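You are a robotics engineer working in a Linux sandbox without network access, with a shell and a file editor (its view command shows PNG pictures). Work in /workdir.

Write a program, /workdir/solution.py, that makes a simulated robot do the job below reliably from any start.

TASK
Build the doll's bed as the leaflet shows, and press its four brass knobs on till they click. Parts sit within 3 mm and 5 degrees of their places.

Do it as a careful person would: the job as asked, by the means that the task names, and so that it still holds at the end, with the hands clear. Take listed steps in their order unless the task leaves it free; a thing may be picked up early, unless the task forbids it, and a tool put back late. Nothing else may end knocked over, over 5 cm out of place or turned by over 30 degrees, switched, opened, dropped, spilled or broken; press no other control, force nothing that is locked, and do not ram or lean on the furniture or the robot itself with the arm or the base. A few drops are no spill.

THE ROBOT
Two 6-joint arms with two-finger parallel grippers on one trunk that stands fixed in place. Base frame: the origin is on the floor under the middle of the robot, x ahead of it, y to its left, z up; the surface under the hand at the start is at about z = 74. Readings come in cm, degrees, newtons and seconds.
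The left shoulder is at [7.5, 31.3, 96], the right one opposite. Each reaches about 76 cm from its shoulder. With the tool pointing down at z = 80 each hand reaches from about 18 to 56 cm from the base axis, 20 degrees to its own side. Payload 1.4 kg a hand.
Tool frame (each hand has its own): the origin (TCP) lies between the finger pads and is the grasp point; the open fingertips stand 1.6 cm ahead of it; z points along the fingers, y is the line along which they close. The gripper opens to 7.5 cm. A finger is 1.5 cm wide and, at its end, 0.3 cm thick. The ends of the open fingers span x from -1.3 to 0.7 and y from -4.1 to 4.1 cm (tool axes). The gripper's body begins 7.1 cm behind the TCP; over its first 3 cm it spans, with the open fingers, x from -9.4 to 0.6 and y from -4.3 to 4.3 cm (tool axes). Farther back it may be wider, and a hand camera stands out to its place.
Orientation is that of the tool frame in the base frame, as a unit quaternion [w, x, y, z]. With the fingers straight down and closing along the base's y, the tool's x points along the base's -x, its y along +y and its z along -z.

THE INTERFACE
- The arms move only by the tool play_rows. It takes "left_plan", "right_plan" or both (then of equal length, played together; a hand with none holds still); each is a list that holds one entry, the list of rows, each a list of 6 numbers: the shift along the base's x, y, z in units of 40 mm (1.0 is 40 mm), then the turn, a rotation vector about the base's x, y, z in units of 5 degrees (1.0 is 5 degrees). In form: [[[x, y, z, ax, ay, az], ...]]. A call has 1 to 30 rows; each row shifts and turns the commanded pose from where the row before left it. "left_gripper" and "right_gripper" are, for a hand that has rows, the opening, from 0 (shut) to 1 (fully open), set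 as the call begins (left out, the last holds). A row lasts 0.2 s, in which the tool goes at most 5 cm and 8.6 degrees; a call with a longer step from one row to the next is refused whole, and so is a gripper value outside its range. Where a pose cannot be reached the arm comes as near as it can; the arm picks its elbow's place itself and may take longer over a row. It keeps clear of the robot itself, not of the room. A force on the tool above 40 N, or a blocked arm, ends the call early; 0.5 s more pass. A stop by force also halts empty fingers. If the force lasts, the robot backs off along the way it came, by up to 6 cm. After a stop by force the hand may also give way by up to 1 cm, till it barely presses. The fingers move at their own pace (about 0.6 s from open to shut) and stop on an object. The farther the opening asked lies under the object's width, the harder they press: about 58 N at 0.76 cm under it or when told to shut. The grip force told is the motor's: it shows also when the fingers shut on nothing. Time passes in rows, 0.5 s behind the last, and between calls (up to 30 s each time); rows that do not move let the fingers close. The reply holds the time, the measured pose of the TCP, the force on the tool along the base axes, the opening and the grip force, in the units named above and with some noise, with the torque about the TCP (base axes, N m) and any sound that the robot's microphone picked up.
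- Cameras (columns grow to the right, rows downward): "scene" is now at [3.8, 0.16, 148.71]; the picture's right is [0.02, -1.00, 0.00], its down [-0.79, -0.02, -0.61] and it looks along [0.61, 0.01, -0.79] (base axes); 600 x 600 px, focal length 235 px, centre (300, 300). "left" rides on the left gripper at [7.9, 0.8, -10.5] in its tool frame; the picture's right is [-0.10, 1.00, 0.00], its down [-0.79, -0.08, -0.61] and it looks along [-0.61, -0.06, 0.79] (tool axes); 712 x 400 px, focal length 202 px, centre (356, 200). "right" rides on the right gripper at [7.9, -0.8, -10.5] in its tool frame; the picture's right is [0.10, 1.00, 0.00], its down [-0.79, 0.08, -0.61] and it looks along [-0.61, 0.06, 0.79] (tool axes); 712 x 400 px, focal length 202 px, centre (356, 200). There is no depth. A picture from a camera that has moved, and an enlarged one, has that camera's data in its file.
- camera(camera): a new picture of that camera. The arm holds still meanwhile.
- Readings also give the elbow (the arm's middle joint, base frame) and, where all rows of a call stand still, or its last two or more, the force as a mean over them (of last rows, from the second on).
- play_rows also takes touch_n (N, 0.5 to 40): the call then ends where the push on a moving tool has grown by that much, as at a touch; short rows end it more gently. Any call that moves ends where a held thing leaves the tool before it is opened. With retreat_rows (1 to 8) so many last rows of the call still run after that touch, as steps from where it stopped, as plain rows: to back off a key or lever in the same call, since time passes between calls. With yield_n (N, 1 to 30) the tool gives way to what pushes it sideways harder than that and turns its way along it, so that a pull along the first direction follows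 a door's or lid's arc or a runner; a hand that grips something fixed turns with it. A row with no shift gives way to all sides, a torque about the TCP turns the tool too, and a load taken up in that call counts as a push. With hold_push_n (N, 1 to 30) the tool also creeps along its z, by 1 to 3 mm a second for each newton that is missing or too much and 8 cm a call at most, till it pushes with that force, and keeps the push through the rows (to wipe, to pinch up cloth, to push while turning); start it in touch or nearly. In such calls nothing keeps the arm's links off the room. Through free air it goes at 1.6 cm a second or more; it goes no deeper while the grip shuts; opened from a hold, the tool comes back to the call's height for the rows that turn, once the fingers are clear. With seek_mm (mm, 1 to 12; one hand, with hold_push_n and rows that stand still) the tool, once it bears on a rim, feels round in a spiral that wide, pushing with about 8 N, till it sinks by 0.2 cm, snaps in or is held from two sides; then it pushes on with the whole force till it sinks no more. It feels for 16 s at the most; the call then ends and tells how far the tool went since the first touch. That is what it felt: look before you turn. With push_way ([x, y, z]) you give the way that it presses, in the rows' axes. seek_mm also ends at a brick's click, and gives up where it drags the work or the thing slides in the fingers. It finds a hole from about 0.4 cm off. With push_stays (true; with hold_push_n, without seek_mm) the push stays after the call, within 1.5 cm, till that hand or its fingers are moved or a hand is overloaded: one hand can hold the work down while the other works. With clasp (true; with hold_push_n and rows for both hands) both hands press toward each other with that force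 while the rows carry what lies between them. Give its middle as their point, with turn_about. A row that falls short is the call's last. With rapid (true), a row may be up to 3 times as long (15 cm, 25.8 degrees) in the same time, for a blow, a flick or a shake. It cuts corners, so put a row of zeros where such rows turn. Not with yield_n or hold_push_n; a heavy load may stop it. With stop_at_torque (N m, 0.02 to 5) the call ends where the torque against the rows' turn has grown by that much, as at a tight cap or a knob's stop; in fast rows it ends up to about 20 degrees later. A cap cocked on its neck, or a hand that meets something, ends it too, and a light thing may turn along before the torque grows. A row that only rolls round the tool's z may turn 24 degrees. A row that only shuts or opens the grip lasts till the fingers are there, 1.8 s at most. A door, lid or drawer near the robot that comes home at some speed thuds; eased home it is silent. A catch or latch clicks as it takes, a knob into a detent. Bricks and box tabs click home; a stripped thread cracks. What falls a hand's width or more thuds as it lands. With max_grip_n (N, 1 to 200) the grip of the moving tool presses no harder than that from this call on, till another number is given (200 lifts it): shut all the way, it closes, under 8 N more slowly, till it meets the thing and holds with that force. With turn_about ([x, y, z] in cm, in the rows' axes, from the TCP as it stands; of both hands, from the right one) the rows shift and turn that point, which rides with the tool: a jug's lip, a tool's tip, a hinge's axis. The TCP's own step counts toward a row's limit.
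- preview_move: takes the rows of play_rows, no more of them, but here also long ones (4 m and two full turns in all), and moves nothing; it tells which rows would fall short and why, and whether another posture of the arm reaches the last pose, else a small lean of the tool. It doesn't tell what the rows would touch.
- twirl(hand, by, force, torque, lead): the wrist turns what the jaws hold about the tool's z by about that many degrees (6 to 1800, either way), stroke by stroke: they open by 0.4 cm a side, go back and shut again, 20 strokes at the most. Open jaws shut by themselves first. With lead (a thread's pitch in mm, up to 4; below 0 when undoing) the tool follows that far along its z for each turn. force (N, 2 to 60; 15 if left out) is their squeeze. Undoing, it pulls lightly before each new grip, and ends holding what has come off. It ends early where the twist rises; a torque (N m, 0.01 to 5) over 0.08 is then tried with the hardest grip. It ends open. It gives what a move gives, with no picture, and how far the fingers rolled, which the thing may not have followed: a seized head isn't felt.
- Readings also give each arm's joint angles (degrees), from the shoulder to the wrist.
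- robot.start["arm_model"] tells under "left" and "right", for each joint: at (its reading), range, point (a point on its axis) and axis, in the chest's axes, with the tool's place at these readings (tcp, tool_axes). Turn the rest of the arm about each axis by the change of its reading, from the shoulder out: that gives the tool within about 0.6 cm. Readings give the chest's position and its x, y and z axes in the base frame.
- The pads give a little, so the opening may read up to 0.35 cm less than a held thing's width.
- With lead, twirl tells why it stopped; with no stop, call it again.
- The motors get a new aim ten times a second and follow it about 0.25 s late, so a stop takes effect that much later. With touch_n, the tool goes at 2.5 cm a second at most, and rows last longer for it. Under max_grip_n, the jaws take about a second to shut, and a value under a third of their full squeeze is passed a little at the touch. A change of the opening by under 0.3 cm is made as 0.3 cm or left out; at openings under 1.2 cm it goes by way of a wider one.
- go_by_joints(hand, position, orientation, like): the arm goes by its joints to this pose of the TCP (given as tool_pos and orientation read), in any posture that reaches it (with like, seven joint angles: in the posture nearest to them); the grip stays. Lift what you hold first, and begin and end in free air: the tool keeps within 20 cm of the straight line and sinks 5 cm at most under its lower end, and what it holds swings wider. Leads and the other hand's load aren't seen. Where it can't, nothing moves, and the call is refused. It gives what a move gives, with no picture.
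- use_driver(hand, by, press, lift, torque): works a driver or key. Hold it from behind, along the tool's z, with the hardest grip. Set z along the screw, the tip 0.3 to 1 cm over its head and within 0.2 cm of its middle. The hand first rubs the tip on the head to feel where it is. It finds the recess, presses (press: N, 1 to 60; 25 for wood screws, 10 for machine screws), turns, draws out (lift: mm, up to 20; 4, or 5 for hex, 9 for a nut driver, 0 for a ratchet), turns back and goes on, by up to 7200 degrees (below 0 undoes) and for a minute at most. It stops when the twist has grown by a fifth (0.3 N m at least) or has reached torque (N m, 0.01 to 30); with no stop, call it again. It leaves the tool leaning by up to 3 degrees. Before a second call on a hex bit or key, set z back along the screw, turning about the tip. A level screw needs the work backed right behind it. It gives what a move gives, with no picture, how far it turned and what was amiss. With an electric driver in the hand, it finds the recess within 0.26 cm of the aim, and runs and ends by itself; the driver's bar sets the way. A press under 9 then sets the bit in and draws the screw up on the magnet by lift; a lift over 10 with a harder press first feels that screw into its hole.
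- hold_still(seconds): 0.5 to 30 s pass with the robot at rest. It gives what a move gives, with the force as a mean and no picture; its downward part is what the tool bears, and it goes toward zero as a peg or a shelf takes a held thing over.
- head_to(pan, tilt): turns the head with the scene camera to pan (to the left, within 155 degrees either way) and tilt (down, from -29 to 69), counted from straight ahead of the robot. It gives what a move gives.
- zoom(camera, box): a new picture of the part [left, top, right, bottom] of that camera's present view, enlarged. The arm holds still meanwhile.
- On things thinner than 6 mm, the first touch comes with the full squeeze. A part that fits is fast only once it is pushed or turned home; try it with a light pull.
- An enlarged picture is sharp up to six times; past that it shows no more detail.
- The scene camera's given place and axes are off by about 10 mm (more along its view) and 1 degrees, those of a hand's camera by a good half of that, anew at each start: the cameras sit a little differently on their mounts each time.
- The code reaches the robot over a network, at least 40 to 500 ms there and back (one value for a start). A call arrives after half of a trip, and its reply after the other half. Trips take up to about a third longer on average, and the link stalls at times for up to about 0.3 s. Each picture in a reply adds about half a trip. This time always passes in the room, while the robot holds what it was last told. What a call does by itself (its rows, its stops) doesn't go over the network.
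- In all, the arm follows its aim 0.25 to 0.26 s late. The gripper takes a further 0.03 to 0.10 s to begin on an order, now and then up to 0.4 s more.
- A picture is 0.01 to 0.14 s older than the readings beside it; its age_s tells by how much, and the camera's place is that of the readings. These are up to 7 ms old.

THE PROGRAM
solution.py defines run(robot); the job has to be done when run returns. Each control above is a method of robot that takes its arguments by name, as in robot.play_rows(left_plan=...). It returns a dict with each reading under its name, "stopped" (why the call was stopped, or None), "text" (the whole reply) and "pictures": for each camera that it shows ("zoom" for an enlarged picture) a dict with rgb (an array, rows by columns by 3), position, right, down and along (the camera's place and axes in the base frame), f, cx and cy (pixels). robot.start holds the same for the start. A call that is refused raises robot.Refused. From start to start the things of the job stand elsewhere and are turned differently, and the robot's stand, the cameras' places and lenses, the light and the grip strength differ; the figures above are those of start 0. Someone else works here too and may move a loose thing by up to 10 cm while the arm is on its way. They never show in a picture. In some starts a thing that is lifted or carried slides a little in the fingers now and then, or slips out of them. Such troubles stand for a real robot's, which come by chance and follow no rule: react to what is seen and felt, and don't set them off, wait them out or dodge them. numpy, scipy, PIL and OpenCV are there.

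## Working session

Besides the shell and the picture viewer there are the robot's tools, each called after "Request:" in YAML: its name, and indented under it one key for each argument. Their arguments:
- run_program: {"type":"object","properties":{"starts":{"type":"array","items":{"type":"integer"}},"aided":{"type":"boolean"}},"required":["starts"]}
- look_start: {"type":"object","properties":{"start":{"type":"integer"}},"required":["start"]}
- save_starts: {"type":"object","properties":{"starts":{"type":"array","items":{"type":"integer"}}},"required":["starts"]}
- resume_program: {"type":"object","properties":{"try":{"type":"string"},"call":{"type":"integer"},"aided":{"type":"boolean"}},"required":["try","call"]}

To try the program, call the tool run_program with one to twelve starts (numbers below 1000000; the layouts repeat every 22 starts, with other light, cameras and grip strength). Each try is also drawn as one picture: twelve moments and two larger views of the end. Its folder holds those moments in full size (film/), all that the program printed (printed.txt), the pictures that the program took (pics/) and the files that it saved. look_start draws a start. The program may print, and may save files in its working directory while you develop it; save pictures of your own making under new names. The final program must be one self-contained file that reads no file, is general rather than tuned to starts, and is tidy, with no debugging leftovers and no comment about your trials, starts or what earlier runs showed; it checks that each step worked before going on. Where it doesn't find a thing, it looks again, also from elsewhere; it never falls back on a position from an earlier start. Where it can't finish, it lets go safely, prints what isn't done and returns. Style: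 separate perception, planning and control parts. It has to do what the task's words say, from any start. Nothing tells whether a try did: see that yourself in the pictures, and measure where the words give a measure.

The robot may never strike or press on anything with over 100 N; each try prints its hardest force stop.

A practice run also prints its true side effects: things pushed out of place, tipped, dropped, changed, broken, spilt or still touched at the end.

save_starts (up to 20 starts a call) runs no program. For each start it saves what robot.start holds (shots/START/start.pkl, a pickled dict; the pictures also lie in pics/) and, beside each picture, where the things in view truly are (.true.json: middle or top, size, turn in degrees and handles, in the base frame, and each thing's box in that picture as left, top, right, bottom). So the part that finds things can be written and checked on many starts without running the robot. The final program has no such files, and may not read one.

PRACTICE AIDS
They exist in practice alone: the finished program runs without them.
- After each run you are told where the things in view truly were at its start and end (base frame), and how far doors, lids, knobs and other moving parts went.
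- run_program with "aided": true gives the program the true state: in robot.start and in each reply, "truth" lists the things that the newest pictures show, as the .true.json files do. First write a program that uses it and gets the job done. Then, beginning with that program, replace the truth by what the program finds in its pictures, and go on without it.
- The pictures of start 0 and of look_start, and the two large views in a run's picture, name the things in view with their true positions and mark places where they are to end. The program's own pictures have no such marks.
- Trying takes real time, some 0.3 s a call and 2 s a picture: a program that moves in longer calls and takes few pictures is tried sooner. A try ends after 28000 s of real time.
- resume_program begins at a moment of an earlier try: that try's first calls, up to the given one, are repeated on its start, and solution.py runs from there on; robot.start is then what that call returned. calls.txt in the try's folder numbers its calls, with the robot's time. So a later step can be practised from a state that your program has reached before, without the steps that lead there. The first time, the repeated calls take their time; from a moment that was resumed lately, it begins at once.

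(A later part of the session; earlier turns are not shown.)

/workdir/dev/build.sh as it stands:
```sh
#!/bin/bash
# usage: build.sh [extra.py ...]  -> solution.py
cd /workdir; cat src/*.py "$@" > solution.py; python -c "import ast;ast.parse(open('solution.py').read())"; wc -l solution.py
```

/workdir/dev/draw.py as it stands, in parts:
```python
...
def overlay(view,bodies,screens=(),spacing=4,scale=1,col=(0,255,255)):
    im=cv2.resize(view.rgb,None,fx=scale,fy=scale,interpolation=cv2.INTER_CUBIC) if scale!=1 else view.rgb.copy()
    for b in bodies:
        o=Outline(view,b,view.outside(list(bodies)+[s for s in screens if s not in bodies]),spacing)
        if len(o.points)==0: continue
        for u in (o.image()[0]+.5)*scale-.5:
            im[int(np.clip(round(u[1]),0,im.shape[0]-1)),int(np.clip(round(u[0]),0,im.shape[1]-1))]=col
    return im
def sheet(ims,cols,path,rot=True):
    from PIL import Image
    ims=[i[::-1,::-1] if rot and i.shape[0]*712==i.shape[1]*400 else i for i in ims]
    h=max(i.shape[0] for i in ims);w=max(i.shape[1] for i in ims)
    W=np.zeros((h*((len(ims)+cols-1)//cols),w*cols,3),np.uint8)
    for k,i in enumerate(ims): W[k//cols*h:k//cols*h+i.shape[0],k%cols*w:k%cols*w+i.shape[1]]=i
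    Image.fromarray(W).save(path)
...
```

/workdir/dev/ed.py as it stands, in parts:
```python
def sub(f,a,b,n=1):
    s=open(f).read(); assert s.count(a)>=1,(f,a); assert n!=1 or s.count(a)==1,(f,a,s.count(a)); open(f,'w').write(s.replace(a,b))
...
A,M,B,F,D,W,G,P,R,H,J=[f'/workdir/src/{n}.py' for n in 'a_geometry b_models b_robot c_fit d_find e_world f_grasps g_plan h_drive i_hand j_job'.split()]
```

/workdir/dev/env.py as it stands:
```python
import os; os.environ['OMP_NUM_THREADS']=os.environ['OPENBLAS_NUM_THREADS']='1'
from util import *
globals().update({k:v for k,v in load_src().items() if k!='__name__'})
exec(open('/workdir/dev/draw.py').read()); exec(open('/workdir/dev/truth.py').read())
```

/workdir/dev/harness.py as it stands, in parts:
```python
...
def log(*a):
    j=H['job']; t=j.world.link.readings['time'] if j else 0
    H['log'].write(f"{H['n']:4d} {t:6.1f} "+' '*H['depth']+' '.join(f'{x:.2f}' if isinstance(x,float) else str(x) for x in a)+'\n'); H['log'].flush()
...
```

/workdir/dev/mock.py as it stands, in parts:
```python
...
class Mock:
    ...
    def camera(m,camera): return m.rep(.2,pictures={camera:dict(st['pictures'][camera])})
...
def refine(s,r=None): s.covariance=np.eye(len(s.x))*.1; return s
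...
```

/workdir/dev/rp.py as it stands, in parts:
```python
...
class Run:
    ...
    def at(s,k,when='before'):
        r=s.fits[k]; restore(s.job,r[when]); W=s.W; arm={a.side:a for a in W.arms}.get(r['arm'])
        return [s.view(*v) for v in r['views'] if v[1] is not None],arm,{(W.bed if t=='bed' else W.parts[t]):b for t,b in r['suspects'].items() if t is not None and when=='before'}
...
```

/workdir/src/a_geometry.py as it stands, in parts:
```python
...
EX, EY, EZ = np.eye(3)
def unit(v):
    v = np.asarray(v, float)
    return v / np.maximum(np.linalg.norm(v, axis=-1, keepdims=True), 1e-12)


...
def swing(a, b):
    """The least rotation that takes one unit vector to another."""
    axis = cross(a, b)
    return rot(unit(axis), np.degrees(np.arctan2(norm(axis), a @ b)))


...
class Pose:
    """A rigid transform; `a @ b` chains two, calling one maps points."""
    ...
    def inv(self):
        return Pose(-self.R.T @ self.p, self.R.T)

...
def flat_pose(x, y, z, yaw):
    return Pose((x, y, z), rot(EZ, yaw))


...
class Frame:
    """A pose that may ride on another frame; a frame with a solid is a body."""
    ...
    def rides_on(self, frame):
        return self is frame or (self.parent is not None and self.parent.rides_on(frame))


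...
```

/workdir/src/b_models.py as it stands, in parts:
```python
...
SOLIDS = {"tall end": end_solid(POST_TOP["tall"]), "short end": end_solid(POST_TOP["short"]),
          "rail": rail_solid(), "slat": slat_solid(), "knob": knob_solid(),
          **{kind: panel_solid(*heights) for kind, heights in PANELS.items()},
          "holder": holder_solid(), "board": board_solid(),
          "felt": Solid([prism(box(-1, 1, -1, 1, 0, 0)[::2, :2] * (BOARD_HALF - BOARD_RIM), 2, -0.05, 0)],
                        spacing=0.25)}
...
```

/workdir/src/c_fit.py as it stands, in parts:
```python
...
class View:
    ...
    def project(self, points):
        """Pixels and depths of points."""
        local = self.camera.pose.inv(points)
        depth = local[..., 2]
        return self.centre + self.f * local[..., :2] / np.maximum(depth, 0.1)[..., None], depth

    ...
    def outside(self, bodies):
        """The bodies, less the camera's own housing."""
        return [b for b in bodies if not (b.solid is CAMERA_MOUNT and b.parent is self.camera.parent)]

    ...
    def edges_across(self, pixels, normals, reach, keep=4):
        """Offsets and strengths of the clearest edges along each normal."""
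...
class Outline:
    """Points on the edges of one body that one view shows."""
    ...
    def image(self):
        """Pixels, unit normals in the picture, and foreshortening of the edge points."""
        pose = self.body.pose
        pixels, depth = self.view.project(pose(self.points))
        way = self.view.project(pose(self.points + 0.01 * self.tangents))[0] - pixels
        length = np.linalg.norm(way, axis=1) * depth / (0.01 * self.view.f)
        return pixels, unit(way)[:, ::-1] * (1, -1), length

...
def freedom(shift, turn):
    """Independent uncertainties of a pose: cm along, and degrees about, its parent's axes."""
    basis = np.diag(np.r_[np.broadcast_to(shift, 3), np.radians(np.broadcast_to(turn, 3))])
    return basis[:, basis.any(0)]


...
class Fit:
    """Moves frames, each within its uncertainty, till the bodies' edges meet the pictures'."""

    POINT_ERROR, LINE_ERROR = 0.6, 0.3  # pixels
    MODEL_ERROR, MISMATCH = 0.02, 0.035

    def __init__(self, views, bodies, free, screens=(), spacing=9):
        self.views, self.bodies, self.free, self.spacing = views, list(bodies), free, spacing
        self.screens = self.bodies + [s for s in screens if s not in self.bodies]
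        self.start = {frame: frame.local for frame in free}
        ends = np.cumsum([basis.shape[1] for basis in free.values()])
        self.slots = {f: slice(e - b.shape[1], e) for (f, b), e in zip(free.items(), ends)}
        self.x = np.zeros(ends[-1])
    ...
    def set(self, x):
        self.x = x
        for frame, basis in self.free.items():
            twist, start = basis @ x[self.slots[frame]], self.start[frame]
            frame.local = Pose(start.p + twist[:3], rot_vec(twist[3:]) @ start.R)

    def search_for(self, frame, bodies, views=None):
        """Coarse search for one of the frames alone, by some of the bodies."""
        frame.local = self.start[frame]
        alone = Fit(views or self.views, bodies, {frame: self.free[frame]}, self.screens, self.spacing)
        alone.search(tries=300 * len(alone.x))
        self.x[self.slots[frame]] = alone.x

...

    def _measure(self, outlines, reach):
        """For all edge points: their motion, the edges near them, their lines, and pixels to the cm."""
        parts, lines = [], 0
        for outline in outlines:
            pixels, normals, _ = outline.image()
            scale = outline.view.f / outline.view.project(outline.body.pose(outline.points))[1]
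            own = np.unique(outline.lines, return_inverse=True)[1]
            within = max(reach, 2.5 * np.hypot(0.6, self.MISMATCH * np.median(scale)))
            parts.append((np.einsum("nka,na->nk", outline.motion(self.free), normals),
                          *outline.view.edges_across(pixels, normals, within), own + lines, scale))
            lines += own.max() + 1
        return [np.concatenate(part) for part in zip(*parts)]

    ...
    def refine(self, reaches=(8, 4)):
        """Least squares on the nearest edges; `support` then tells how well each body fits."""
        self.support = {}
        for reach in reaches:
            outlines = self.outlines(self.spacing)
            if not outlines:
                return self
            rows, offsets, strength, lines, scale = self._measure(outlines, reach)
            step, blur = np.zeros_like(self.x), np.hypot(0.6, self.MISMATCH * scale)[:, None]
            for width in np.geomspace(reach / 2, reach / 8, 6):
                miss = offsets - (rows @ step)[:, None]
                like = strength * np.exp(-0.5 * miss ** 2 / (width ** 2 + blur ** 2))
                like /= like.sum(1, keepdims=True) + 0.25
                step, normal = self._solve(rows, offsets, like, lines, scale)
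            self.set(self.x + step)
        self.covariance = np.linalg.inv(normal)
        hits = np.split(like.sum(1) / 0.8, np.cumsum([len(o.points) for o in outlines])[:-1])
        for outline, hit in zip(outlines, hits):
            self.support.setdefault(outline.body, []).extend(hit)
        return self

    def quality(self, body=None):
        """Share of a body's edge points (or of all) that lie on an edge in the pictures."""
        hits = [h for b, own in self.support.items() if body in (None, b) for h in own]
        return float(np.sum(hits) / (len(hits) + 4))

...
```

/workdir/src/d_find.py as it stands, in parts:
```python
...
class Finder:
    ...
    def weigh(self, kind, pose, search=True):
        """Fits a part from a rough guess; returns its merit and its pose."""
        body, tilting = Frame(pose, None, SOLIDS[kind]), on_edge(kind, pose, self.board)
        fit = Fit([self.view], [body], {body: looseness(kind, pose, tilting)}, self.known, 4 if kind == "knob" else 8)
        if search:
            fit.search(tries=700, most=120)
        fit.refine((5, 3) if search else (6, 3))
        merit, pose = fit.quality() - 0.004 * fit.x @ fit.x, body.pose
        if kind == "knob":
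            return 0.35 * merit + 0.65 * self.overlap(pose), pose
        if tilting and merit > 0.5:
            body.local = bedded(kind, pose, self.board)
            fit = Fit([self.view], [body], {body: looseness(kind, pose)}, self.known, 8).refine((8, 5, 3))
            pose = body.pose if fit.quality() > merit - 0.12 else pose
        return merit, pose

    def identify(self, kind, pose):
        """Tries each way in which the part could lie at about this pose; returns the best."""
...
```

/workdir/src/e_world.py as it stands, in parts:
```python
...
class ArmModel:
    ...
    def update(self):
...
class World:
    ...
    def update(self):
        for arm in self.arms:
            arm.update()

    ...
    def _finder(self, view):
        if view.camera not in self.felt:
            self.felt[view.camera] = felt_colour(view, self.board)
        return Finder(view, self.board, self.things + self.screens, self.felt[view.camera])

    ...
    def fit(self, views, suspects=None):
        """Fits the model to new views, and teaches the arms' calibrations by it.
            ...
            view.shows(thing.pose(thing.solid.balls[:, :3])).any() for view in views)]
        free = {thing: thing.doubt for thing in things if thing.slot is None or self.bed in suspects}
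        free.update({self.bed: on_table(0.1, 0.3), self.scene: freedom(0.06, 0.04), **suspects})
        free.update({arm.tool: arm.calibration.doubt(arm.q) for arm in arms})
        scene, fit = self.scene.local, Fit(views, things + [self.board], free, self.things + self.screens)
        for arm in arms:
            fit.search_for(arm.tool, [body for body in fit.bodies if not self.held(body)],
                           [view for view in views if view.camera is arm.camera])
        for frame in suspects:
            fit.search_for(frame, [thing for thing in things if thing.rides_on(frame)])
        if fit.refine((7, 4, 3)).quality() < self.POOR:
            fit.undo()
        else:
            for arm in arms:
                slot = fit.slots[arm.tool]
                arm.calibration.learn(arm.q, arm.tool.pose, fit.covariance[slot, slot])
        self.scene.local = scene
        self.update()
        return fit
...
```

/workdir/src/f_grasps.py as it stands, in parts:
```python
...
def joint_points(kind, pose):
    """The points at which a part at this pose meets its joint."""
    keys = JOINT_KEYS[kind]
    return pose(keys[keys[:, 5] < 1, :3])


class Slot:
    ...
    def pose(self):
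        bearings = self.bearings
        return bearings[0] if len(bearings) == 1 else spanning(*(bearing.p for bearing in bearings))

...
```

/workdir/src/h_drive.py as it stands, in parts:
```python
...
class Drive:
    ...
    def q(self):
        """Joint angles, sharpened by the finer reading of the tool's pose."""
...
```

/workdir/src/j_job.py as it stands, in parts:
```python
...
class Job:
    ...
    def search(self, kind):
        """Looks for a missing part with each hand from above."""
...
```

```bash
cd /workdir; python - <<'E'
import re,glob,numpy as np,os
for kind in('rail','slat','tall panel','short panel','knob'):
    print('==',kind)
    for d in sorted(glob.glob('runs/025*')+glob.glob('runs/022*')):
        L=open(d+'/log.txt').read().split('\n'); q=[];c=[]
        for a,b in zip(L,L[1:]):
            m=re.search(r'FIT#(\d+) v(\d).*?\| '+kind+r' [\d.]+,[\d.]+ q([\d.]+)/',a)
            if m and 'study off' in b: q.append(float(m[3]))
            if m and 'CONFIRM True' in b: c.append(m[3][2:])
        if q: print(os.path.basename(d)[4:],len(q),np.percentile(q,[0,25,50,100]).round(2),'confirm',' '.join(c))
E
cat > /tmp/t1.py <<'E'
import sys; sys.path.insert(0,'/workdir/dev')
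from rp import *
r=Run('025_start63'); V,arm,S=r.at(43,'after'); W=r.W
f=W._finder(V[0]); exp=flat_pose(47.44,22.36,74.9,3.1)
for a in np.arange(-3,3.1,.5):
    m,p=f.weigh('rail',exp@Pose(EX*a),False); print(a,round(m,3),p.p.round(2))
print(f.weigh('rail',exp)[0],f.weigh('rail',exp)[1].p)
m,p=f.identify('rail',exp); print(m,p.p)
b=Frame(f.weigh('rail',exp@Pose(EX*-.5),False)[1],None,SOLIDS['rail']); c=Frame(p,None,SOLIDS['rail'])
sheet([overlay(V[0],[x],W.screens,3,1) for x in(b,c)],2,'/tmp/l.png')
E
python /tmp/t1.py
```

```text
== rail
start12 9 [0.88 0.89 0.89 0.91] confirm 87 86
start14 9 [0.86 0.86 0.87 0.9 ] confirm 90 87
start16 8 [0.88 0.89 0.89 0.9 ] confirm 88 87
start18 9 [0.88 0.89 0.9  0.91] confirm 89 87
start44 9 [0.87 0.88 0.88 0.9 ] confirm 88 86
start45 9 [0.88 0.9  0.9  0.9 ] confirm 88 86
start46 10 [0.88 0.89 0.89 0.91] confirm 89 89
start47 9 [0.85 0.86 0.86 0.87] confirm 87 86
start48 16 [0.64 0.86 0.88 0.91] confirm 88 85
start50 8 [0.82 0.85 0.88 0.91] confirm 87 88
start51 10 [0.87 0.89 0.89 0.9 ] confirm 87 87
start53 6 [0.71 0.81 0.86 0.88] confirm 
start57 8 [0.85 0.86 0.87 0.89] confirm 84 84
start58 13 [0.87 0.88 0.88 0.89] confirm 89 89
start61 10 [0.82 0.86 0.88 0.9 ] confirm 88 86
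start63 22 [0.6  0.63 0.65 0.89] confirm 86 54
== slat
start12 21 [0.88 0.89 0.9  0.93] confirm 95 94 96 96 93
start14 21 [0.86 0.9  0.91 0.95] confirm 96 95 96 96 95
start16 21 [0.87 0.89 0.91 0.94] confirm 96 94 97 94 95
start18 21 [0.86 0.87 0.9  0.94] confirm 96 94 95 96 96
start44 21 [0.89 0.92 0.93 0.96] confirm 95 96 92 95 96
start45 21 [0.87 0.89 0.91 0.93] confirm 95 94 94 93 97
start46 20 [0.81 0.88 0.9  0.93] confirm 95 93 95 93 93
start47 22 [0.81 0.87 0.88 0.92] confirm 94 90 93 93 91
start48 21 [0.84 0.89 0.9  0.94] confirm 95 94 93 95 95
start50 28 [0.9  0.92 0.93 0.96] confirm 96 96 95 96 97
start51 21 [0.87 0.89 0.91 0.95] confirm 95 94 95 96 95
start57 83 [0.87 0.91 0.92 0.94] confirm 95 94 87 94 95
start58 22 [0.85 0.9  0.92 0.95] confirm 95 94 95 95
start61 32 [0.88 0.89 0.9  0.95] confirm 95 94 95 95 95
== tall panel
start12 9 [0.52 0.57 0.89 0.9 ] confirm 82
start14 93 [0.59 0.84 0.89 0.98] confirm 
start16 7 [0.85 0.85 0.85 0.86] confirm 83
start18 8 [0.87 0.89 0.9  0.9 ] confirm 82
start44 6 [0.9  0.91 0.92 0.92] confirm 88
start45 5 [0.91 0.91 0.91 0.92] confirm 89
start46 5 [0.91 0.91 0.92 0.93] confirm 93
start47 5 [0.88 0.9  0.9  0.91] confirm 76
start48 4 [0.87 0.88 0.88 0.9 ] confirm 86
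start50 14 [0.73 0.78 0.83 0.88] confirm 80
start51 5 [0.85 0.86 0.87 0.88] confirm 76
start57 5 [0.81 0.84 0.85 0.85] confirm 85
start61 40 [0.39 0.59 0.67 0.88] confirm 
== short panel
start12 4 [0.83 0.83 0.84 0.84] confirm 90
start16 8 [0.84 0.85 0.85 0.86] confirm 87
start18 6 [0.79 0.81 0.82 0.9 ] confirm 88 84
start44 5 [0.89 0.89 0.89 0.89] confirm 89
start45 4 [0.8  0.81 0.81 0.82] confirm 85
start46 6 [0.82 0.83 0.84 0.87] confirm 92
start47 5 [0.78 0.79 0.79 0.8 ] confirm 83
start48 5 [0.84 0.85 0.86 0.86] confirm 88
start50 10 [0.82 0.84 0.84 0.89] confirm 92 88
start51 5 [0.8  0.82 0.83 0.85] confirm 90
start57 11 [0.78 0.81 0.82 0.9 ] confirm 86 84
== knob
start12 17 [0.85 0.89 0.92 0.95] confirm 88 89 92 91
start16 21 [0.89 0.9  0.91 0.93] confirm 88 85 86 90
start18 30 [0.79 0.85 0.88 0.96] confirm 91 88 93 89
start44 19 [0.88 0.93 0.94 0.97] confirm 92 90 95 93
start45 17 [0.8  0.88 0.9  0.94] confirm 92 91 90 88
start46 16 [0.87 0.92 0.93 0.96] confirm 92 90 91 90
start47 16 [0.8  0.83 0.86 0.94] confirm 90 88 92 89
start48 17 [0.86 0.9  0.91 0.95] confirm 92 88 87 88
start50 18 [0.84 0.89 0.9  0.94] confirm 92 92 92 91
start51 16 [0.81 0.87 0.9  0.93] confirm 90 87 87 90
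start57 17 [0.89 0.9  0.91 0.94] confirm 90 90 92 91
-3.0 0.758 [44.35 22.42 74.9 ]
-2.5 0.686 [44.44 22.42 74.9 ]
-2.0 0.618 [45.12 22.46 74.9 ]
-1.5 0.718 [46.58 22.54 74.9 ]
-1.0 0.795 [46.89 22.55 74.9 ]
-0.5 0.858 [46.89 22.55 74.9 ]
0.0 0.786 [46.89 22.55 74.9 ]
0.5 0.626 [47.81 22.6  74.9 ]
1.0 0.678 [48.66 22.64 74.9 ]
1.5 0.738 [49.14 22.67 74.9 ]
2.0 0.72 [49.15 22.67 74.9 ]
2.5 0.662 [49.27 22.68 74.9 ]
3.0 0.653 [50.33 22.73 74.9 ]
0.8604515958370992 [46.89 22.55 74.9 ]
0.8604515958370992 [46.89 22.55 74.9 ]
```

View /tmp/l.png

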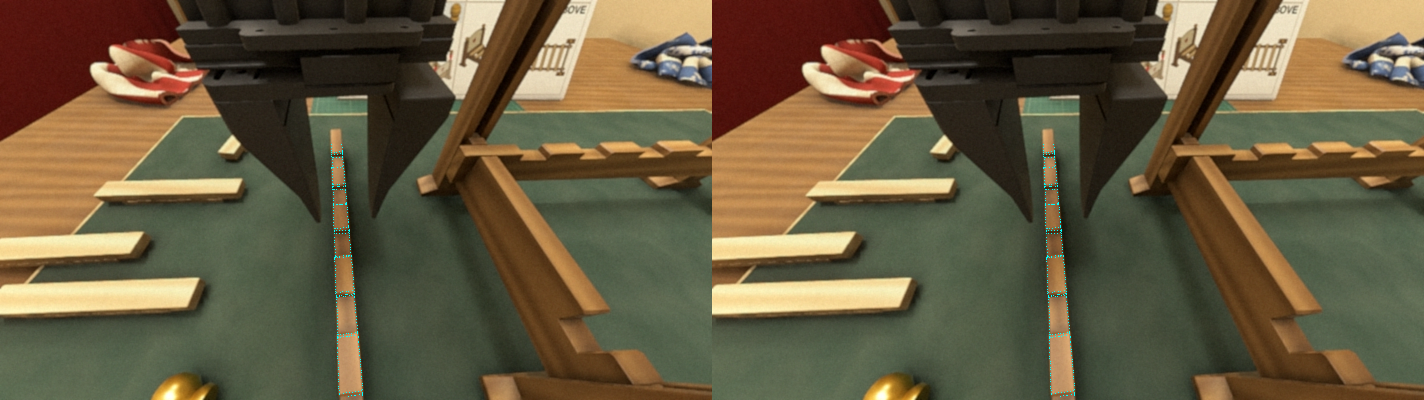

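```bash
cd /workdir; cp -r src bak/src_0400; cat dev/ed.py; cat dev/env.py; python - <<'E'
import sys; sys.path.insert(0,'dev')
from ed import *
sub(F,'''    def quality(self, body=None):''','''    def refine_best(self, starts, reaches):
        """Refines from each of several starts and keeps the best result; the earlier one wins a near tie."""
        results = []
        for k, x in enumerate(starts):
            self.set(x)
            self.refine(reaches)
            results.append((self.quality() - 0.001 * k, self.x, self.covariance, self.support))
        _, x, self.covariance, self.support = max(results, key=first)
        self.set(x)
        return self

    def quality(self, body=None):''')
sub(W,'''        for frame in suspects:
            fit.search_for(frame, [thing for thing in things if thing.rides_on(frame)])
        if fit.refine((7, 4, 3)).quality() < self.POOR:''','''        starts = [fit.x.copy()]
        for frame in suspects:
            fit.search_for(frame, [thing for thing in things if thing.rides_on(frame)])
            starts.append(fit.x.copy())
        if fit.refine_best(starts, (7, 4, 3)).quality() < self.POOR:''')
sub(D,'''        if search:
            fit.search(tries=700, most=120)
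        fit.refine((5, 3) if search else (6, 3))
''','''        starts = [fit.x]
        if search:
            fit.search(tries=700, most=120)
            starts.append(fit.x)
        fit.refine_best(starts, (6, 3))
''')
E
grep -n "^first\|def first" src/*.py; dev/build.sh
cat > dev/seq.py <<'E'
"""sequential replay of the fits of one held part: seq.py RUN from to"""
import sys; sys.path.insert(0,'/workdir/dev')
from rp import *
r=Run(sys.argv[1]); W=r.W; loc=None; out=[]
for k in range(int(sys.argv[2]),int(sys.argv[3])+1):
    V,arm,S=r.at(k); part=[h.load for h in r.job.hands.values() if h.load]
    if not part or part[0] not in S: continue
    part=part[0]
    if loc is not None: part.local=loc
    t=time.time(); f=W.fit(V,S); loc=part.local; n=loc.R[:,1]*np.sign(loc.R[1,1])
    out.append(f"{np.degrees(n[0]):+.1f},{np.degrees(n[2]):+.1f},{loc.p@n:+.2f}q{f.quality(part)*100:.0f}")
print(' '.join(out),f'{time.time()-t:.1f}s')
E
python dev/seq.py 025_start61 117 150; grep "tall panel.* q0" runs/025_start50/log.txt | grep -o "FIT#[0-9]*" | tr '\n' ' '; grep "tall panel.* q0" runs/022_start12/log.txt | grep -o "FIT#[0-9]*" | tr '\n' ' '
```

```text
def sub(f,a,b,n=1):
    s=open(f).read(); assert s.count(a)>=1,(f,a); assert n!=1 or s.count(a)==1,(f,a,s.count(a)); open(f,'w').write(s.replace(a,b))
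def between(f,a,b,new):
    s=open(f).read(); assert s.count(a)==1,(f,a,s.count(a)); i=s.index(a); j=s.index(b,i) if b else len(s); open(f,'w').write(s[:i]+new+s[j:])
A,M,B,F,D,W,G,P,R,H,J=[f'/workdir/src/{n}.py' for n in 'a_geometry b_models b_robot c_fit d_find e_world f_grasps g_plan h_drive i_hand j_job'.split()]
import os; os.environ['OMP_NUM_THREADS']=os.environ['OPENBLAS_NUM_THREADS']='1'
from util import *
globals().update({k:v for k,v in load_src().items() if k!='__name__'})
exec(open('/workdir/dev/draw.py').read()); exec(open('/workdir/dev/truth.py').read())
src/a_geometry.py:63:def first(pair):
src/e_world.py:112:    def first_survey(self):
3030 solution.py
-0.4,-0.1,-0.05q79 -0.9,-0.4,-0.12q77 -0.2,+1.7,+0.04q76 +0.5,+2.8,+0.16q68 -0.8,+2.0,-0.05q77 -0.5,+1.9,-0.01q76 -0.6,+2.4,-0.04q74 +0.9,+0.7,+0.08q79 +1.3,-0.6,-0.00q69 -0.5,+2.1,-0.02q76 -0.4,+2.1,-0.00q74 -0.3,+2.5,-0.00q72 -0.8,+3.0,-0.08q72 -1.8,+3.1,-0.26q75 -0.6,+1.8,-0.02q77 -0.2,-0.5,-0.06q74 -0.5,-0.2,-0.08q76 -0.3,+0.8,+0.01q86 -0.3,-0.2,-0.06q71 +1.0,-0.4,-0.02q64 -0.3,-0.2,-0.06q68 +0.1,-0.2,-0.01q70 -0.7,-0.2,-0.11q67 -0.1,-0.3,-0.05q67 +1.4,-0.3,+0.11q49 +0.2,-0.1,-0.00q67 +0.2,-0.3,-0.02q73 -0.9,-0.3,-0.13q67 -0.5,-0.1,-0.08q67 +0.4,-0.1,+0.02q69 -1.5,-0.6,-0.23q65 +1.4,+1.0,+0.14q69 -0.8,-0.3,-0.13q65 +1.2,+0.0,+0.12q65 1.1s
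FIT#110 FIT#111 FIT#112 FIT#113 FIT#114 FIT#115 FIT#116 FIT#117 FIT#118 FIT#119 FIT#120 FIT#121 FIT#122 FIT#123 FIT#124 FIT#125 FIT#126 FIT#98 FIT#99 FIT#100 FIT#101 FIT#102 FIT#103 FIT#104 FIT#105 FIT#106 FIT#107 FIT#108 
```

```bash
cd /workdir; cat > /tmp/t2.py <<'E'
import sys; sys.path.insert(0,'/workdir/dev')
from rp import *
r=Run('025_start61'); W=r.W; ims=[]
V,arm,S=r.at(130,'after'); good=r.job.hands[arm].load.local
for k in (117,120):
    V,arm,S=r.at(k); part=r.job.hands[arm].load; part.local=good; S[part]=freedom((.35,.01,.35),(.1,4,.1))
    f=W.fit(V,S); print(k,f.quality(part),[ (v.camera is arm.camera, round(v.f), round(Fit([v],[part],{part:freedom(.001,.001)},W.things+W.screens).refine((3,)).quality(),2)) for v in V])
    for v in (V[0],V[-1]):
        im=overlay(v,[part],W.screens+W.things,6,2); im=np.array(im); ims.append(im[:,450:1000])
sheet(ims,4,'/tmp/l.png')
E
python /tmp/t2.py
```

```text
117 0.7690472043665172 [(True, 202, 0.72), (False, 1281, 0.0), (False, 563, 0.82), (True, 652, 0.75)]
120 0.8328385852178986 [(True, 202, 0.78), (False, 1281, 0.0), (False, 576, 0.82), (True, 638, 0.84)]
```

View /tmp/l.png

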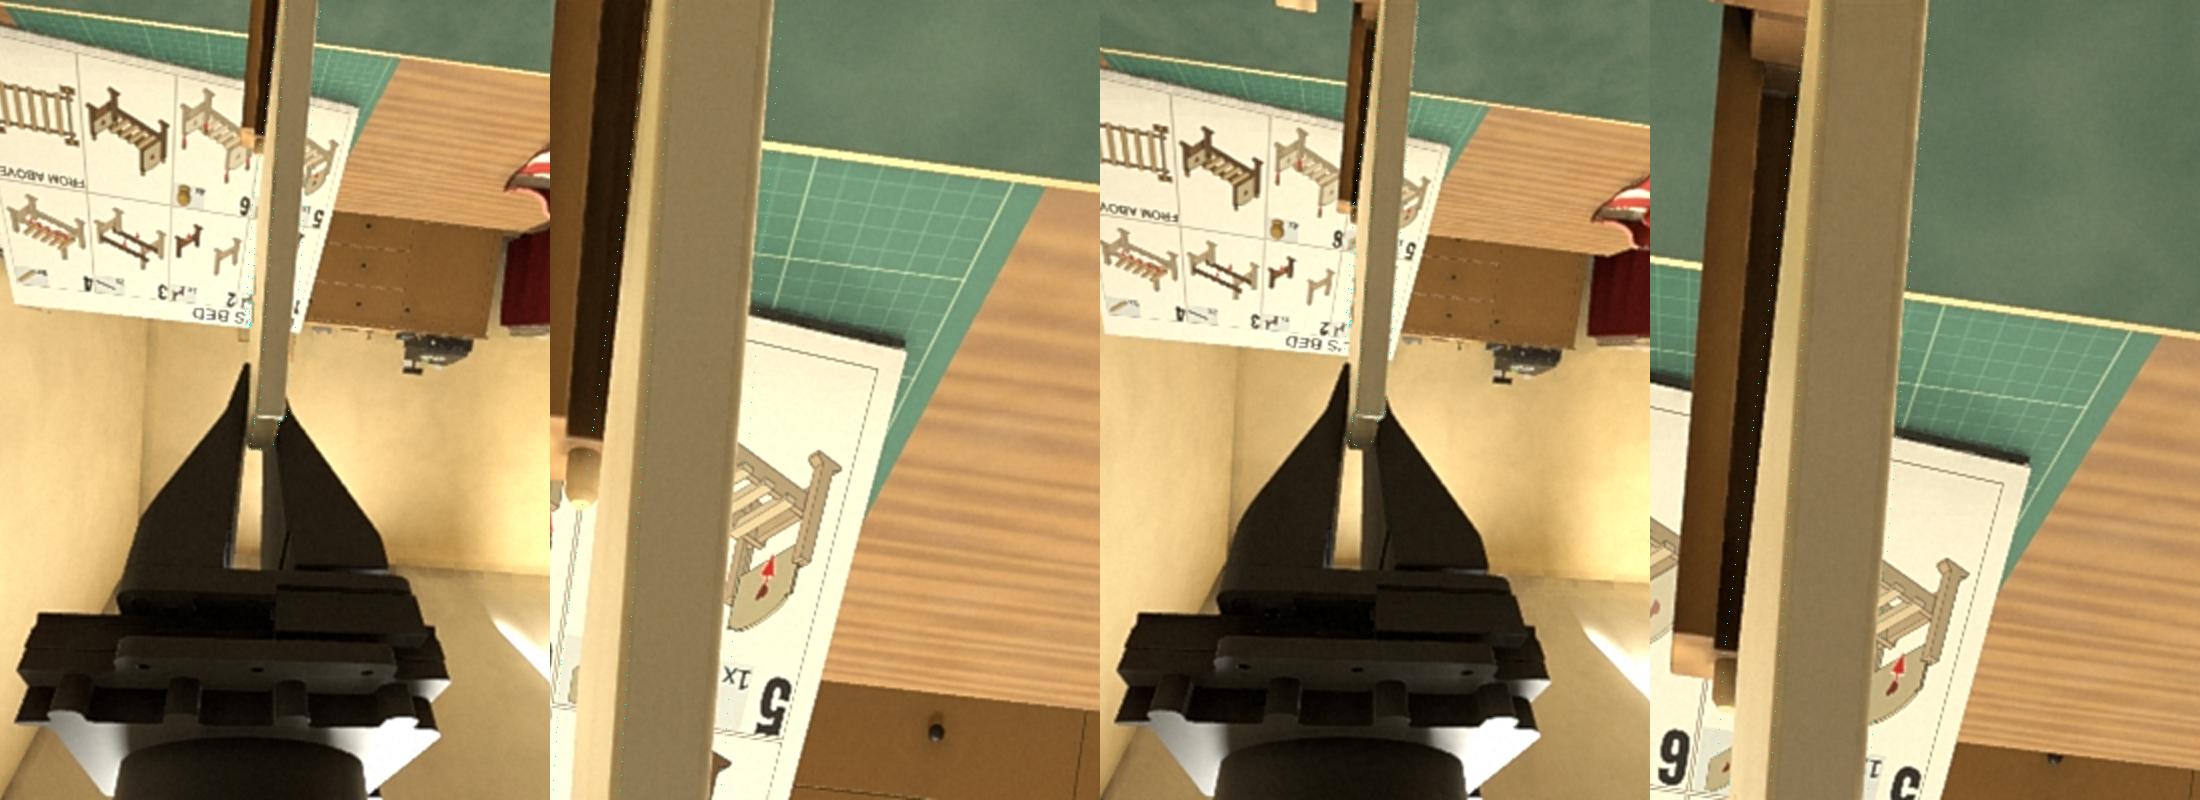

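```bash
cd /workdir; nproc; cat > dev/seq.py <<'E'
"""sequential replay of the fits of one held part: seq.py KIND variant"""
import sys; sys.path.insert(0,'/workdir/dev')
from rp import *
import re
from multiprocessing import Pool
kind=sys.argv[1]
def one(a):
    name,var=a
    r=Run(name); W=r.W; loc=None; out=[]; o=dict(mis=.035,cap=99,anch=0,sy=.06,sa=.8); o.update(var)
    Fit.MISMATCH=o['mis']; Fit.BLUR=o['cap']
    ks=[int(m[1]) for l in open(r.d+'/log.txt') if (m:=re.search(r'FIT#(\d+) v(\d).*?\| '+kind+r' [\d.]+,[\d.]+ q([\d.]+)/',l))][:12]
    for k in ks:
        V,arm,S=r.at(k); part=[h.load for h in r.job.hands.values() if h.load]
        if not part or part[0] not in S: continue
        part=part[0]
        if loc is not None: part.local=loc
        if o['anch']:
            n=part.local.R[:,1]*np.sign(part.local.R[1,1]); R=swing(n,EY); part.local=Pose(R@part.local.p*(1,0,1),R@part.local.R)
        S[part]=freedom((.35,o['sy'],.35),(o['sa'],4,o['sa']))
        f=W.fit(V,S); loc=part.local; n=loc.R[:,1]*np.sign(loc.R[1,1])
        out.append([*np.degrees(n[[0,2]]),*(joint_points(kind,loc)[:,1]*100),f.quality(part)*100])
    out=np.array(out); return f"{name[1:3]}_{name[9:]} n{len(out)} med {np.median(out,0).round(1)} sd {out.std(0).round(1)}"
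if __name__=='__main__':
    runs=sys.argv[2].split(','); vs=eval(sys.argv[3])
    with Pool(8) as p: res=p.map(one,[(n,v) for v in vs for n in runs],1)
    for i,v in enumerate(vs): print(v); print('\n'.join(res[i*len(runs):(i+1)*len(runs)]))
E
python - <<'E'
import sys; sys.path.insert(0,'dev')
from ed import *
sub(F,"within = max(reach, 2.5 * np.hypot(0.6, self.MISMATCH * np.median(scale)))","within = max(reach, 2.5 * self._blur(np.median(scale)))")
sub(F,"np.zeros_like(self.x), np.hypot(0.6, self.MISMATCH * scale)[:, None]","np.zeros_like(self.x), self._blur(scale)[:, None]")
sub(F,'''    def _measure(self''','''    def _blur(self, scale):
        """By how many pixels an edge may miss its model and still count."""
        return np.hypot(0.6, np.minimum(self.MISMATCH * scale, self.BLUR))

    def _measure(self''')
sub(F,"MODEL_ERROR, MISMATCH = 0.02, 0.035","MODEL_ERROR, MISMATCH, BLUR = 0.02, 0.035, 99")
E
dev/build.sh; time python dev/seq.py 'tall panel' 025_start61,025_start50,022_start12,025_start46 '[{},dict(cap=2),dict(anch=1,sy=.04,sa=.45),dict(anch=1,sy=.04,sa=.45,cap=2)]'
```

```text
2
3034 solution.py
{}
25_61 n12 med [ -0.3   1.6 -35.2   5.4  76.6] sd [ 0.9  0.9 20.5  9.3  3.9]
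25_50 n12 med [-0.1  0.4 -9.  -1.8 84.6] sd [0.6 0.4 8.7 8.5 3.1]
22_12 n10 med [ 0.3 -0.1 -2.7 -9.8 89.4] sd [0.1 0.1 1.  2.  8.3]
25_46 n5 med [-0.7  0.2 -4.1 13.3 91.9] sd [0.2 0.2 6.4 1.2 0.7]
{'cap': 2}
25_61 n12 med [-0.7 -0.4  3.3  1.8 72.6] sd [0.6 0.4 7.4 5.3 4.3]
25_50 n12 med [-0.3  0.2 -6.6  1.8 86.6] sd [0.3 0.3 4.9 4.3 5.1]
22_12 n10 med [ 0.3 -0.1 -2.6 -9.3 85.9] sd [0.1 0.1 1.1 2.5 8.9]
25_46 n5 med [-0.7  0.2 -4.1 13.3 91.9] sd [0.2 0.2 6.4 1.2 0.7]
{'anch': 1, 'sy': 0.04, 'sa': 0.45}
25_61 n12 med [-1.  -0.5  3.5  4.7 77.1] sd [0.6 0.5 8.1 5.3 3.6]
25_50 n12 med [-0.2  0.4 -8.6 -0.7 85.8] sd [0.5 0.4 7.9 6.4 3.2]
22_12 n10 med [ 0.3 -0.1 -2.4 -9.7 89.6] sd [0.1 0.1 1.1 1.8 8.5]
25_46 n5 med [-0.7  0.2 -4.1 12.8 92. ] sd [0.2 0.1 4.9 1.1 0.7]
{'anch': 1, 'sy': 0.04, 'sa': 0.45, 'cap': 2}
25_61 n12 med [-0.9 -0.4  2.6  4.2 72.6] sd [0.2 0.5 8.6 2.6 4.5]
25_50 n12 med [-0.2  0.2 -6.3  1.5 86.6] sd [0.3 0.2 3.7 4.9 6.2]
22_12 n10 med [ 0.3 -0.1 -2.3 -8.8 86.5] sd [0.1 0.1 1.  2.1 9.1]
25_46 n5 med [-0.7  0.2 -4.1 12.8 92. ] sd [0.2 0.1 4.9 1.1 0.7]
real	2m15.584s
user	4m22.994s
sys	0m2.631s
```

```bash
cd /workdir; sed -n 1,95p src/c_fit.py; cat > /tmp/t3.py <<'E'
import sys; sys.path.insert(0,'/workdir/dev')
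from rp import *
r=Run('025_start61'); W=r.W; ims=[]
V,arm,S=r.at(130,'after'); good=r.job.hands[arm].load.local
for k in (117,120,130):
    V,arm,S=r.at(k); part=r.job.hands[arm].load; part.local=good; S[part]=freedom((.35,.01,.35),(.1,4,.1))
    f=W.fit(V,S)
    for v in (V[0],V[-1]):
        o=Outline(v,part,W.screens+[part],9); px,n,_=o.image(); off,st=v.edges_across(px,n,18); sc=v.f/v.project(part.pose(o.points))[1]
        n=n*np.sign(n[:,:1]); sg=np.sign(o.image()[1][:,:1])
        for l in np.unique(o.lines):
            m=o.lines==l
            if m.sum()>8:
                of=(off*sg)[m]; s=st[m]; h=np.histogram(of,np.arange(-18.5,19,1),weights=s)[0]/m.sum()
                print(k,round(v.f),'line',l,m.sum(),o.points[m].mean(0).round(1),f'sc{sc[m].mean():.0f}',' '.join(f'{i-18}:{x:.2f}' for i,x in enumerate(h) if x>.12))
E
python /tmp/t3.py
```

```text
# ======================================================================================
# Perception: fitting models to the edges in pictures
# ======================================================================================

class View:
    """A picture with the frame of its camera (x right, y down, z along)."""

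    BINS = 8
    BLOOM = 0.7  # pixels by which the bright side of an edge grows, for its slope in the log picture

    def __init__(self, picture, camera):
        self.rgb = np.ascontiguousarray(picture["rgb"])
        self.camera = camera
        self.f = float(picture["f"])
        self.centre = np.array([picture["cx"], picture["cy"]], float) - 0.5
        self.size = np.array(self.rgb.shape[1::-1])
        self.log = np.log(self.rgb.astype(np.float32) + 24)
        self.smooth = cv2.GaussianBlur(self.log, (0, 0), 0.9)
        self._edge_maps, self._blurred = {}, {}

    def project(self, points):
        """Pixels and depths of points."""
        local = self.camera.pose.inv(points)
        depth = local[..., 2]
        return self.centre + self.f * local[..., :2] / np.maximum(depth, 0.1)[..., None], depth

    def shows(self, points, border=2):
        pixels, depth = self.project(points)
        return (depth > 1) & np.all((pixels > border) & (pixels < self.size - 1 - border), -1)

    def rays(self, pixels):
        flat = (np.asarray(pixels, float) - self.centre) / self.f
        return np.concatenate([flat, np.ones_like(flat[..., :1])], -1) @ self.camera.pose.R.T

    def on_level(self, pixels, z):
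        rays, eye = self.rays(pixels), self.camera.pose.p
        return eye + rays * ((z - eye[2]) / rays[..., 2:])

    def blurred(self, sigma):
        if sigma not in self._blurred:
            self._blurred[sigma] = cv2.GaussianBlur(self.log, (0, 0), sigma)
        return self._blurred[sigma]

    def outside(self, bodies):
        """The bodies, less the camera's own housing."""
        return [b for b in bodies if not (b.solid is CAMERA_MOUNT and b.parent is self.camera.parent)]

    def cover(self, bodies):
        """Mask of the pixels that these bodies take up."""
        mask = np.zeros(self.rgb.shape[:2], np.uint8)
        for body in self.outside(bodies):
            for low, high in body.solid.bulk:
                corners = body.pose(box(*np.c_[low, high].ravel()))
                depth = self.project(corners)[1] - 1
                a, b = np.nonzero((depth[:, None] > 0) & (depth <= 0))
                cuts = corners[a] + (corners[b] - corners[a]) * (depth[a] / (depth[a] - depth[b]))[:, None]
                if depth.max() > 0:
                    pixels = self.project(np.vstack([corners[depth > 0], cuts]))[0]
                    cv2.fillConvexPoly(mask, cv2.convexHull(pixels.astype(np.int32)), 1)
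        return mask

    def edge_map(self, shrink):
        """Edge strength for each direction of the normal, in a shrunken picture."""
        if shrink not in self._edge_maps:
            small = cv2.resize(self.smooth, None, fx=1 / shrink, fy=1 / shrink,
                               interpolation=cv2.INTER_AREA)
            gx, gy = (cv2.Sobel(small, cv2.CV_32F, a, 1 - a, scale=1 / 8) for a in (1, 0))
            total = np.ones((1, 3), np.float32)
            xx, yy, xy = (cv2.transform(a * b, total) for a, b in ((gx, gx), (gy, gy), (gx, gy)))
            power = np.sqrt(xx + yy) + 1e-6
            strength = power / (power + 0.09)
            c, s = (xx - yy) / power ** 2, 2 * xy / power ** 2
            maps = []
            for angle in np.arange(self.BINS) * 2 * np.pi / self.BINS:
                match = np.maximum(c * np.float32(np.cos(angle)) + s * np.float32(np.sin(angle)), 0)
                maps.append(np.pad(cv2.GaussianBlur(strength * match ** 2, (0, 0), 0.8), 1))
            self._edge_maps[shrink] = np.array(maps)
        return self._edge_maps[shrink]

    def edges_across(self, pixels, normals, reach, keep=4):
        """Offsets and strengths of the clearest edges along each normal."""
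        step = max(1.0, reach / 14)
        along = np.arange(-np.ceil(reach / step) - 2, np.ceil(reach / step) + 3) * step
        tangents = normals[:, ::-1] * (1, -1)
        image = self.smooth if step < 1.5 else self.blurred(round(step) * 0.6)
        profile = 0
        for side in (-2.0, 0.0, 2.0):
            grid = (pixels + side * tangents)[:, None] + along[:, None] * normals[:, None]
            profile = profile + cv2.remap(image, grid.astype(np.float32), None, cv2.INTER_LINEAR,
                                          borderMode=cv2.BORDER_REPLICATE) / 3
        rise = (profile[:, 2:] - profile[:, :-2]) / 2
        slope = np.linalg.norm(rise, axis=2)
        before, here, after = slope[:, :-2], slope[:, 1:-1], slope[:, 2:]Traceback (most recent call last):
  File "/tmp/t3.py", line 9, in <module>
    o=Outline(v,part,W.screens+[part],9); px,n,_=o.image(); off,st=v.edges_across(px,n,18); sc=v.f/v.project(part.pose(o.points))[1]
                                                                   ~~~~~~~~~~~~~~^^^^^^^^^
  File "/workdir/src/c_fit.py", line 91, in edges_across
    profile = profile + cv2.remap(image, grid.astype(np.float32), None, cv2.INTER_LINEAR,
                        ~~~~~~~~~^^^^^^^^^^^^^^^^^^^^^^^^^^^^^^^^^^^^^^^^^^^^^^^^^^^^^^^^
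                                  borderMode=cv2.BORDER_REPLICATE) / 3
                                  ^^^^^^^^^^^^^^^^^^^^^^^^^^^^^^^^
cv2.error: OpenCV(4.12.0) /io/opencv/modules/imgproc/src/imgwarp.cpp:1703: error: (-215:Assertion failed) !_map1.empty() in function 'remap'
```

```bash
cd /workdir; sed -i 's/Outline(v,part,W.screens+\[part\],9)/Outline(v,part,v.outside(W.screens+[part]),9)/' /tmp/t3.py; python /tmp/t3.py
```

```text
117 202 line 4 24 [-7.9 -0.3  4.9] sc27 -18:0.16 -16:0.22 -12:0.31 -11:0.22 -8:0.14 -7:0.14 -6:0.20 -5:0.17 -4:0.12 -2:0.69 -1:0.15 13:0.25 14:0.40
117 202 line 7 25 [-7.9  0.3  5. ] sc26 -18:0.39 -17:0.43 -2:0.69 0:0.15
117 202 line 49 14 [ 0.2 -0.3  0. ] sc15 -14:0.14 -13:0.28 -12:0.14 -7:0.21 -6:0.42 -5:0.14 -4:0.14 -1:0.21 0:0.14 1:0.43 3:0.27 4:0.27 5:0.14 7:0.14 8:0.21
117 202 line 95 9 [ 7.9 -0.3  4.5] sc9 -9:0.12 -6:0.21 -5:0.19 -3:0.23 2:0.19 3:0.28 8:0.54 9:0.44
117 652 line 4 44 [-7.9 -0.3  3.5] sc88 -15:0.12 -5:0.59 -4:0.31
117 652 line 7 45 [-7.9  0.3  3.4] sc88 -7:0.54 -6:0.39 -4:0.39
117 652 line 49 41 [-0.9 -0.3  0. ] sc51 -18:0.15 -14:0.17 -11:0.13 -4:0.15 0:0.24 1:0.14 6:0.14
120 202 line 4 24 [-7.9 -0.3  4.9] sc26 -17:0.49 -16:0.16 -11:0.29 -10:0.25 -7:0.16 -6:0.23 -5:0.12 -4:0.24 -3:0.12 -1:0.73 0:0.16 14:0.37 15:0.16
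120 202 line 7 25 [-7.9  0.3  5. ] sc26 -17:0.50 -16:0.35 -1:0.73 0:0.17
120 202 line 49 12 [-0.  -0.3  0. ] sc15 -12:0.25 -11:0.16 -10:0.17 -9:0.17 -8:0.25 -5:0.16 -4:0.25 -3:0.33 -2:0.16 0:0.17 1:0.42 2:0.42 4:0.24 5:0.16 6:0.16 7:0.16 8:0.16
120 202 line 95 10 [ 7.9 -0.3  4.2] sc9 -18:0.19 -12:0.27 -9:0.26 -8:0.16 -5:0.14 -4:0.13 -2:0.20 0:0.15 2:0.57 8:0.98
120 638 line 4 45 [-7.9 -0.3  3.5] sc85 -2:0.86 5:0.18
120 638 line 7 44 [-7.9  0.3  3.5] sc85 -9:0.17 -4:0.61 -3:0.29 -1:0.47
120 638 line 49 39 [-1.  -0.3  0. ] sc50 -17:0.12 -9:0.13 2:0.20 3:0.18 4:0.15 5:0.13 6:0.15
120 638 line 95 9 [ 7.9 -0.3  1.3] sc28 -15:0.22 -11:0.22 -10:0.16 -9:0.13 -8:0.19 -5:0.41 -4:0.22 2:0.28 7:0.79
130 202 line 4 23 [-7.9 -0.3  4.9] sc26 -16:0.17 -15:0.22 -14:0.21 -10:0.13 -8:0.26 -6:0.15 -5:0.13 -4:0.22 -3:0.22 -1:0.17 0:0.80 14:0.25 15:0.34
130 202 line 7 25 [-7.9  0.3  4.9] sc26 -17:0.31 -16:0.43 -15:0.23 -1:0.58 0:0.29
130 202 line 49 12 [-0.1 -0.3  0. ] sc15 -14:0.16 -12:0.22 -9:0.16 -8:0.16 -7:0.17 -5:0.16 -4:0.17 -3:0.25 0:0.17 1:0.33 2:0.49 4:0.24 5:0.16 6:0.24 7:0.16
130 202 line 95 10 [ 7.9 -0.3  4.2] sc9 -14:0.19 -13:0.13 -10:0.23 -6:0.18 -4:0.19 -2:0.27 1:0.26 2:0.30 7:0.49 8:0.49
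130 640 line 4 44 [-7.9 -0.3  3.5] sc86 -15:0.14 -1:0.91 6:0.14
130 640 line 7 45 [-7.9  0.3  3.4] sc86 -4:0.46 -3:0.13 -2:0.37 -1:0.31 0:0.18
130 640 line 49 38 [-1.1 -0.3  0. ] sc50 -18:0.13 -4:0.12 1:0.16 2:0.24 3:0.18 4:0.18 5:0.18 6:0.16
```

```bash
cd /workdir; cat > dev/pview.py <<'E'
import sys; sys.path.insert(0,'/workdir/dev')
from rp import *
import re
for kind in('tall panel','short panel'):
  for d in sorted(glob.glob('/workdir/runs/02[25]*')):
    ms=[m for l in open(d+'/log.txt') if (m:=re.search(r'FIT#(\d+) v(\d).*?\| '+kind+r' [\d.]+,[\d.]+ q([\d.]+)/',l))]
    if len(ms)<2: continue
    r=Run(os.path.basename(d)); W=r.W; V,arm,S=r.at(int(ms[1][1]),'after'); part=r.job.hands[arm].load
    if part is None: continue
    o=''
    for v in V:
        e=part.pose.inv(v.camera.pose.p); n=len(Outline(v,part,v.outside(W.screens+W.things),9).points)
        o+=f" | {'own' if v.camera is arm.camera else 'head' if v.camera is W.scene else 'look'} n{n}"+(f" off{np.degrees(np.arccos(abs(unit(e)[1]))):.0f} {e.round()}" if v.f>203 and v.camera is not W.scene else '')
    print(kind[:5],os.path.basename(d)[4:],len(ms),o)
E
python dev/pview.py
```

```text
tall  start12 11  | own n122 | head n1 | look n130 off33 [-18.  33.  10.] | own n147 off89 [-13.  -0.  10.]
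tall  start14 108  | own n57 | head n6 | look n184 off43 [-19.  22.   9.] | own n83 off89 [-16.  -0.   5.]
tall  start16 8  | own n103 | head n0 | look n147 off21 [-10.  36.   9.] | own n164 off88 [-15.  -1.  15.]
tall  start18 10  | own n115 | head n11 | look n180 off46 [-26.  27.  10.] | own n143 off86 [-16.  -1.   6.]
tall  start44 7  | own n113 | head n10 | look n166 off16 [ 1. 38. 11.] | own n152 off87 [-15.  -1.  10.]
tall  start45 6  | own n111 | head n7 | look n161 off16 [-0. 37. 11.] | own n149 off87 [-16.  -1.  10.]
tall  start46 6  | own n53 | head n0 | look n165 off16 [ 1. 37. 11.] | own n94 off89 [-17.  -0.  13.]
tall  start47 6  | own n115 | head n0 | look n127 off15 [ 1. 37. 10.] | own n135 off87 [-15.  -1.   8.]
tall  start48 5  | own n124 | head n0 | look n140 off15 [ 1. 37. 10.] | own n180 off87 [-13.  -1.  12.]
tall  start50 17  | own n108 | head n0 | look n142 off21 [-8. 36. 11.] | own n135 off89 [-15.  -0.   8.]
tall  start51 6  | own n111 | head n0 | look n167 off16 [ 2. 37. 11.] | own n175 off86 [-15.  -1.  13.]
tall  start57 6  | own n108 | head n0 | look n181 off22 [10. 36. 10.] | own n187 off87 [-14.  -1.  16.]
tall  start61 49  | own n116 | head n0 | look n151 off16 [-1. 38. 11.] | own n139 off88 [-16.  -0.   7.]
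short start12 5  | own n74 | head n47 | look n196 off14 [ 0. 37.  9.] | own n104 off88 [-12.  -1.  13.]
short start16 9  | own n98 | head n124 | look n186 off20 [ 9. 36.  9.] | own n131 off87 [-11.  -1.  14.]
short start18 8  | own n74 | head n0 | look n194 off14 [ 1. 37. 10.] | own n108 off86 [-12.  -1.  14.]
short start44 6  | own n104 | head n47 | look n208 off21 [10. 36. 10.] | own n150 off86 [-11.  -1.  13.]
short start45 5  | own n65 | head n38 | look n159 off33 [19. 32.  9.] | own n96 off87 [-13.  -1.  13.]
short start46 7  | own n65 | head n54 | look n154 off32 [18. 32.  9.] | own n100 off89 [-12.  -0.  14.]
short start47 6  | own n64 | head n28 | look n184 off14 [ 1. 37.  9.] | own n97 off87 [-13.  -1.  14.]
short start48 6  | own n101 | head n81 | look n192 off21 [10. 36. 10.] | own n145 off87 [-11.  -1.  13.]
short start50 12  | own n95 | head n17 | look n204 off21 [10. 36.  9.] | own n139 off88 [-10.  -1.  14.]
short start51 6  | own n110 | head n60 | look n175 off14 [ 2. 37.  9.] | own n162 off85 [-10.  -1.  13.]
short start57 13  | own n103 | head n114 | look n149 off33 [19. 32.  9.] | own n153 off87 [-10.  -1.  14.]
```

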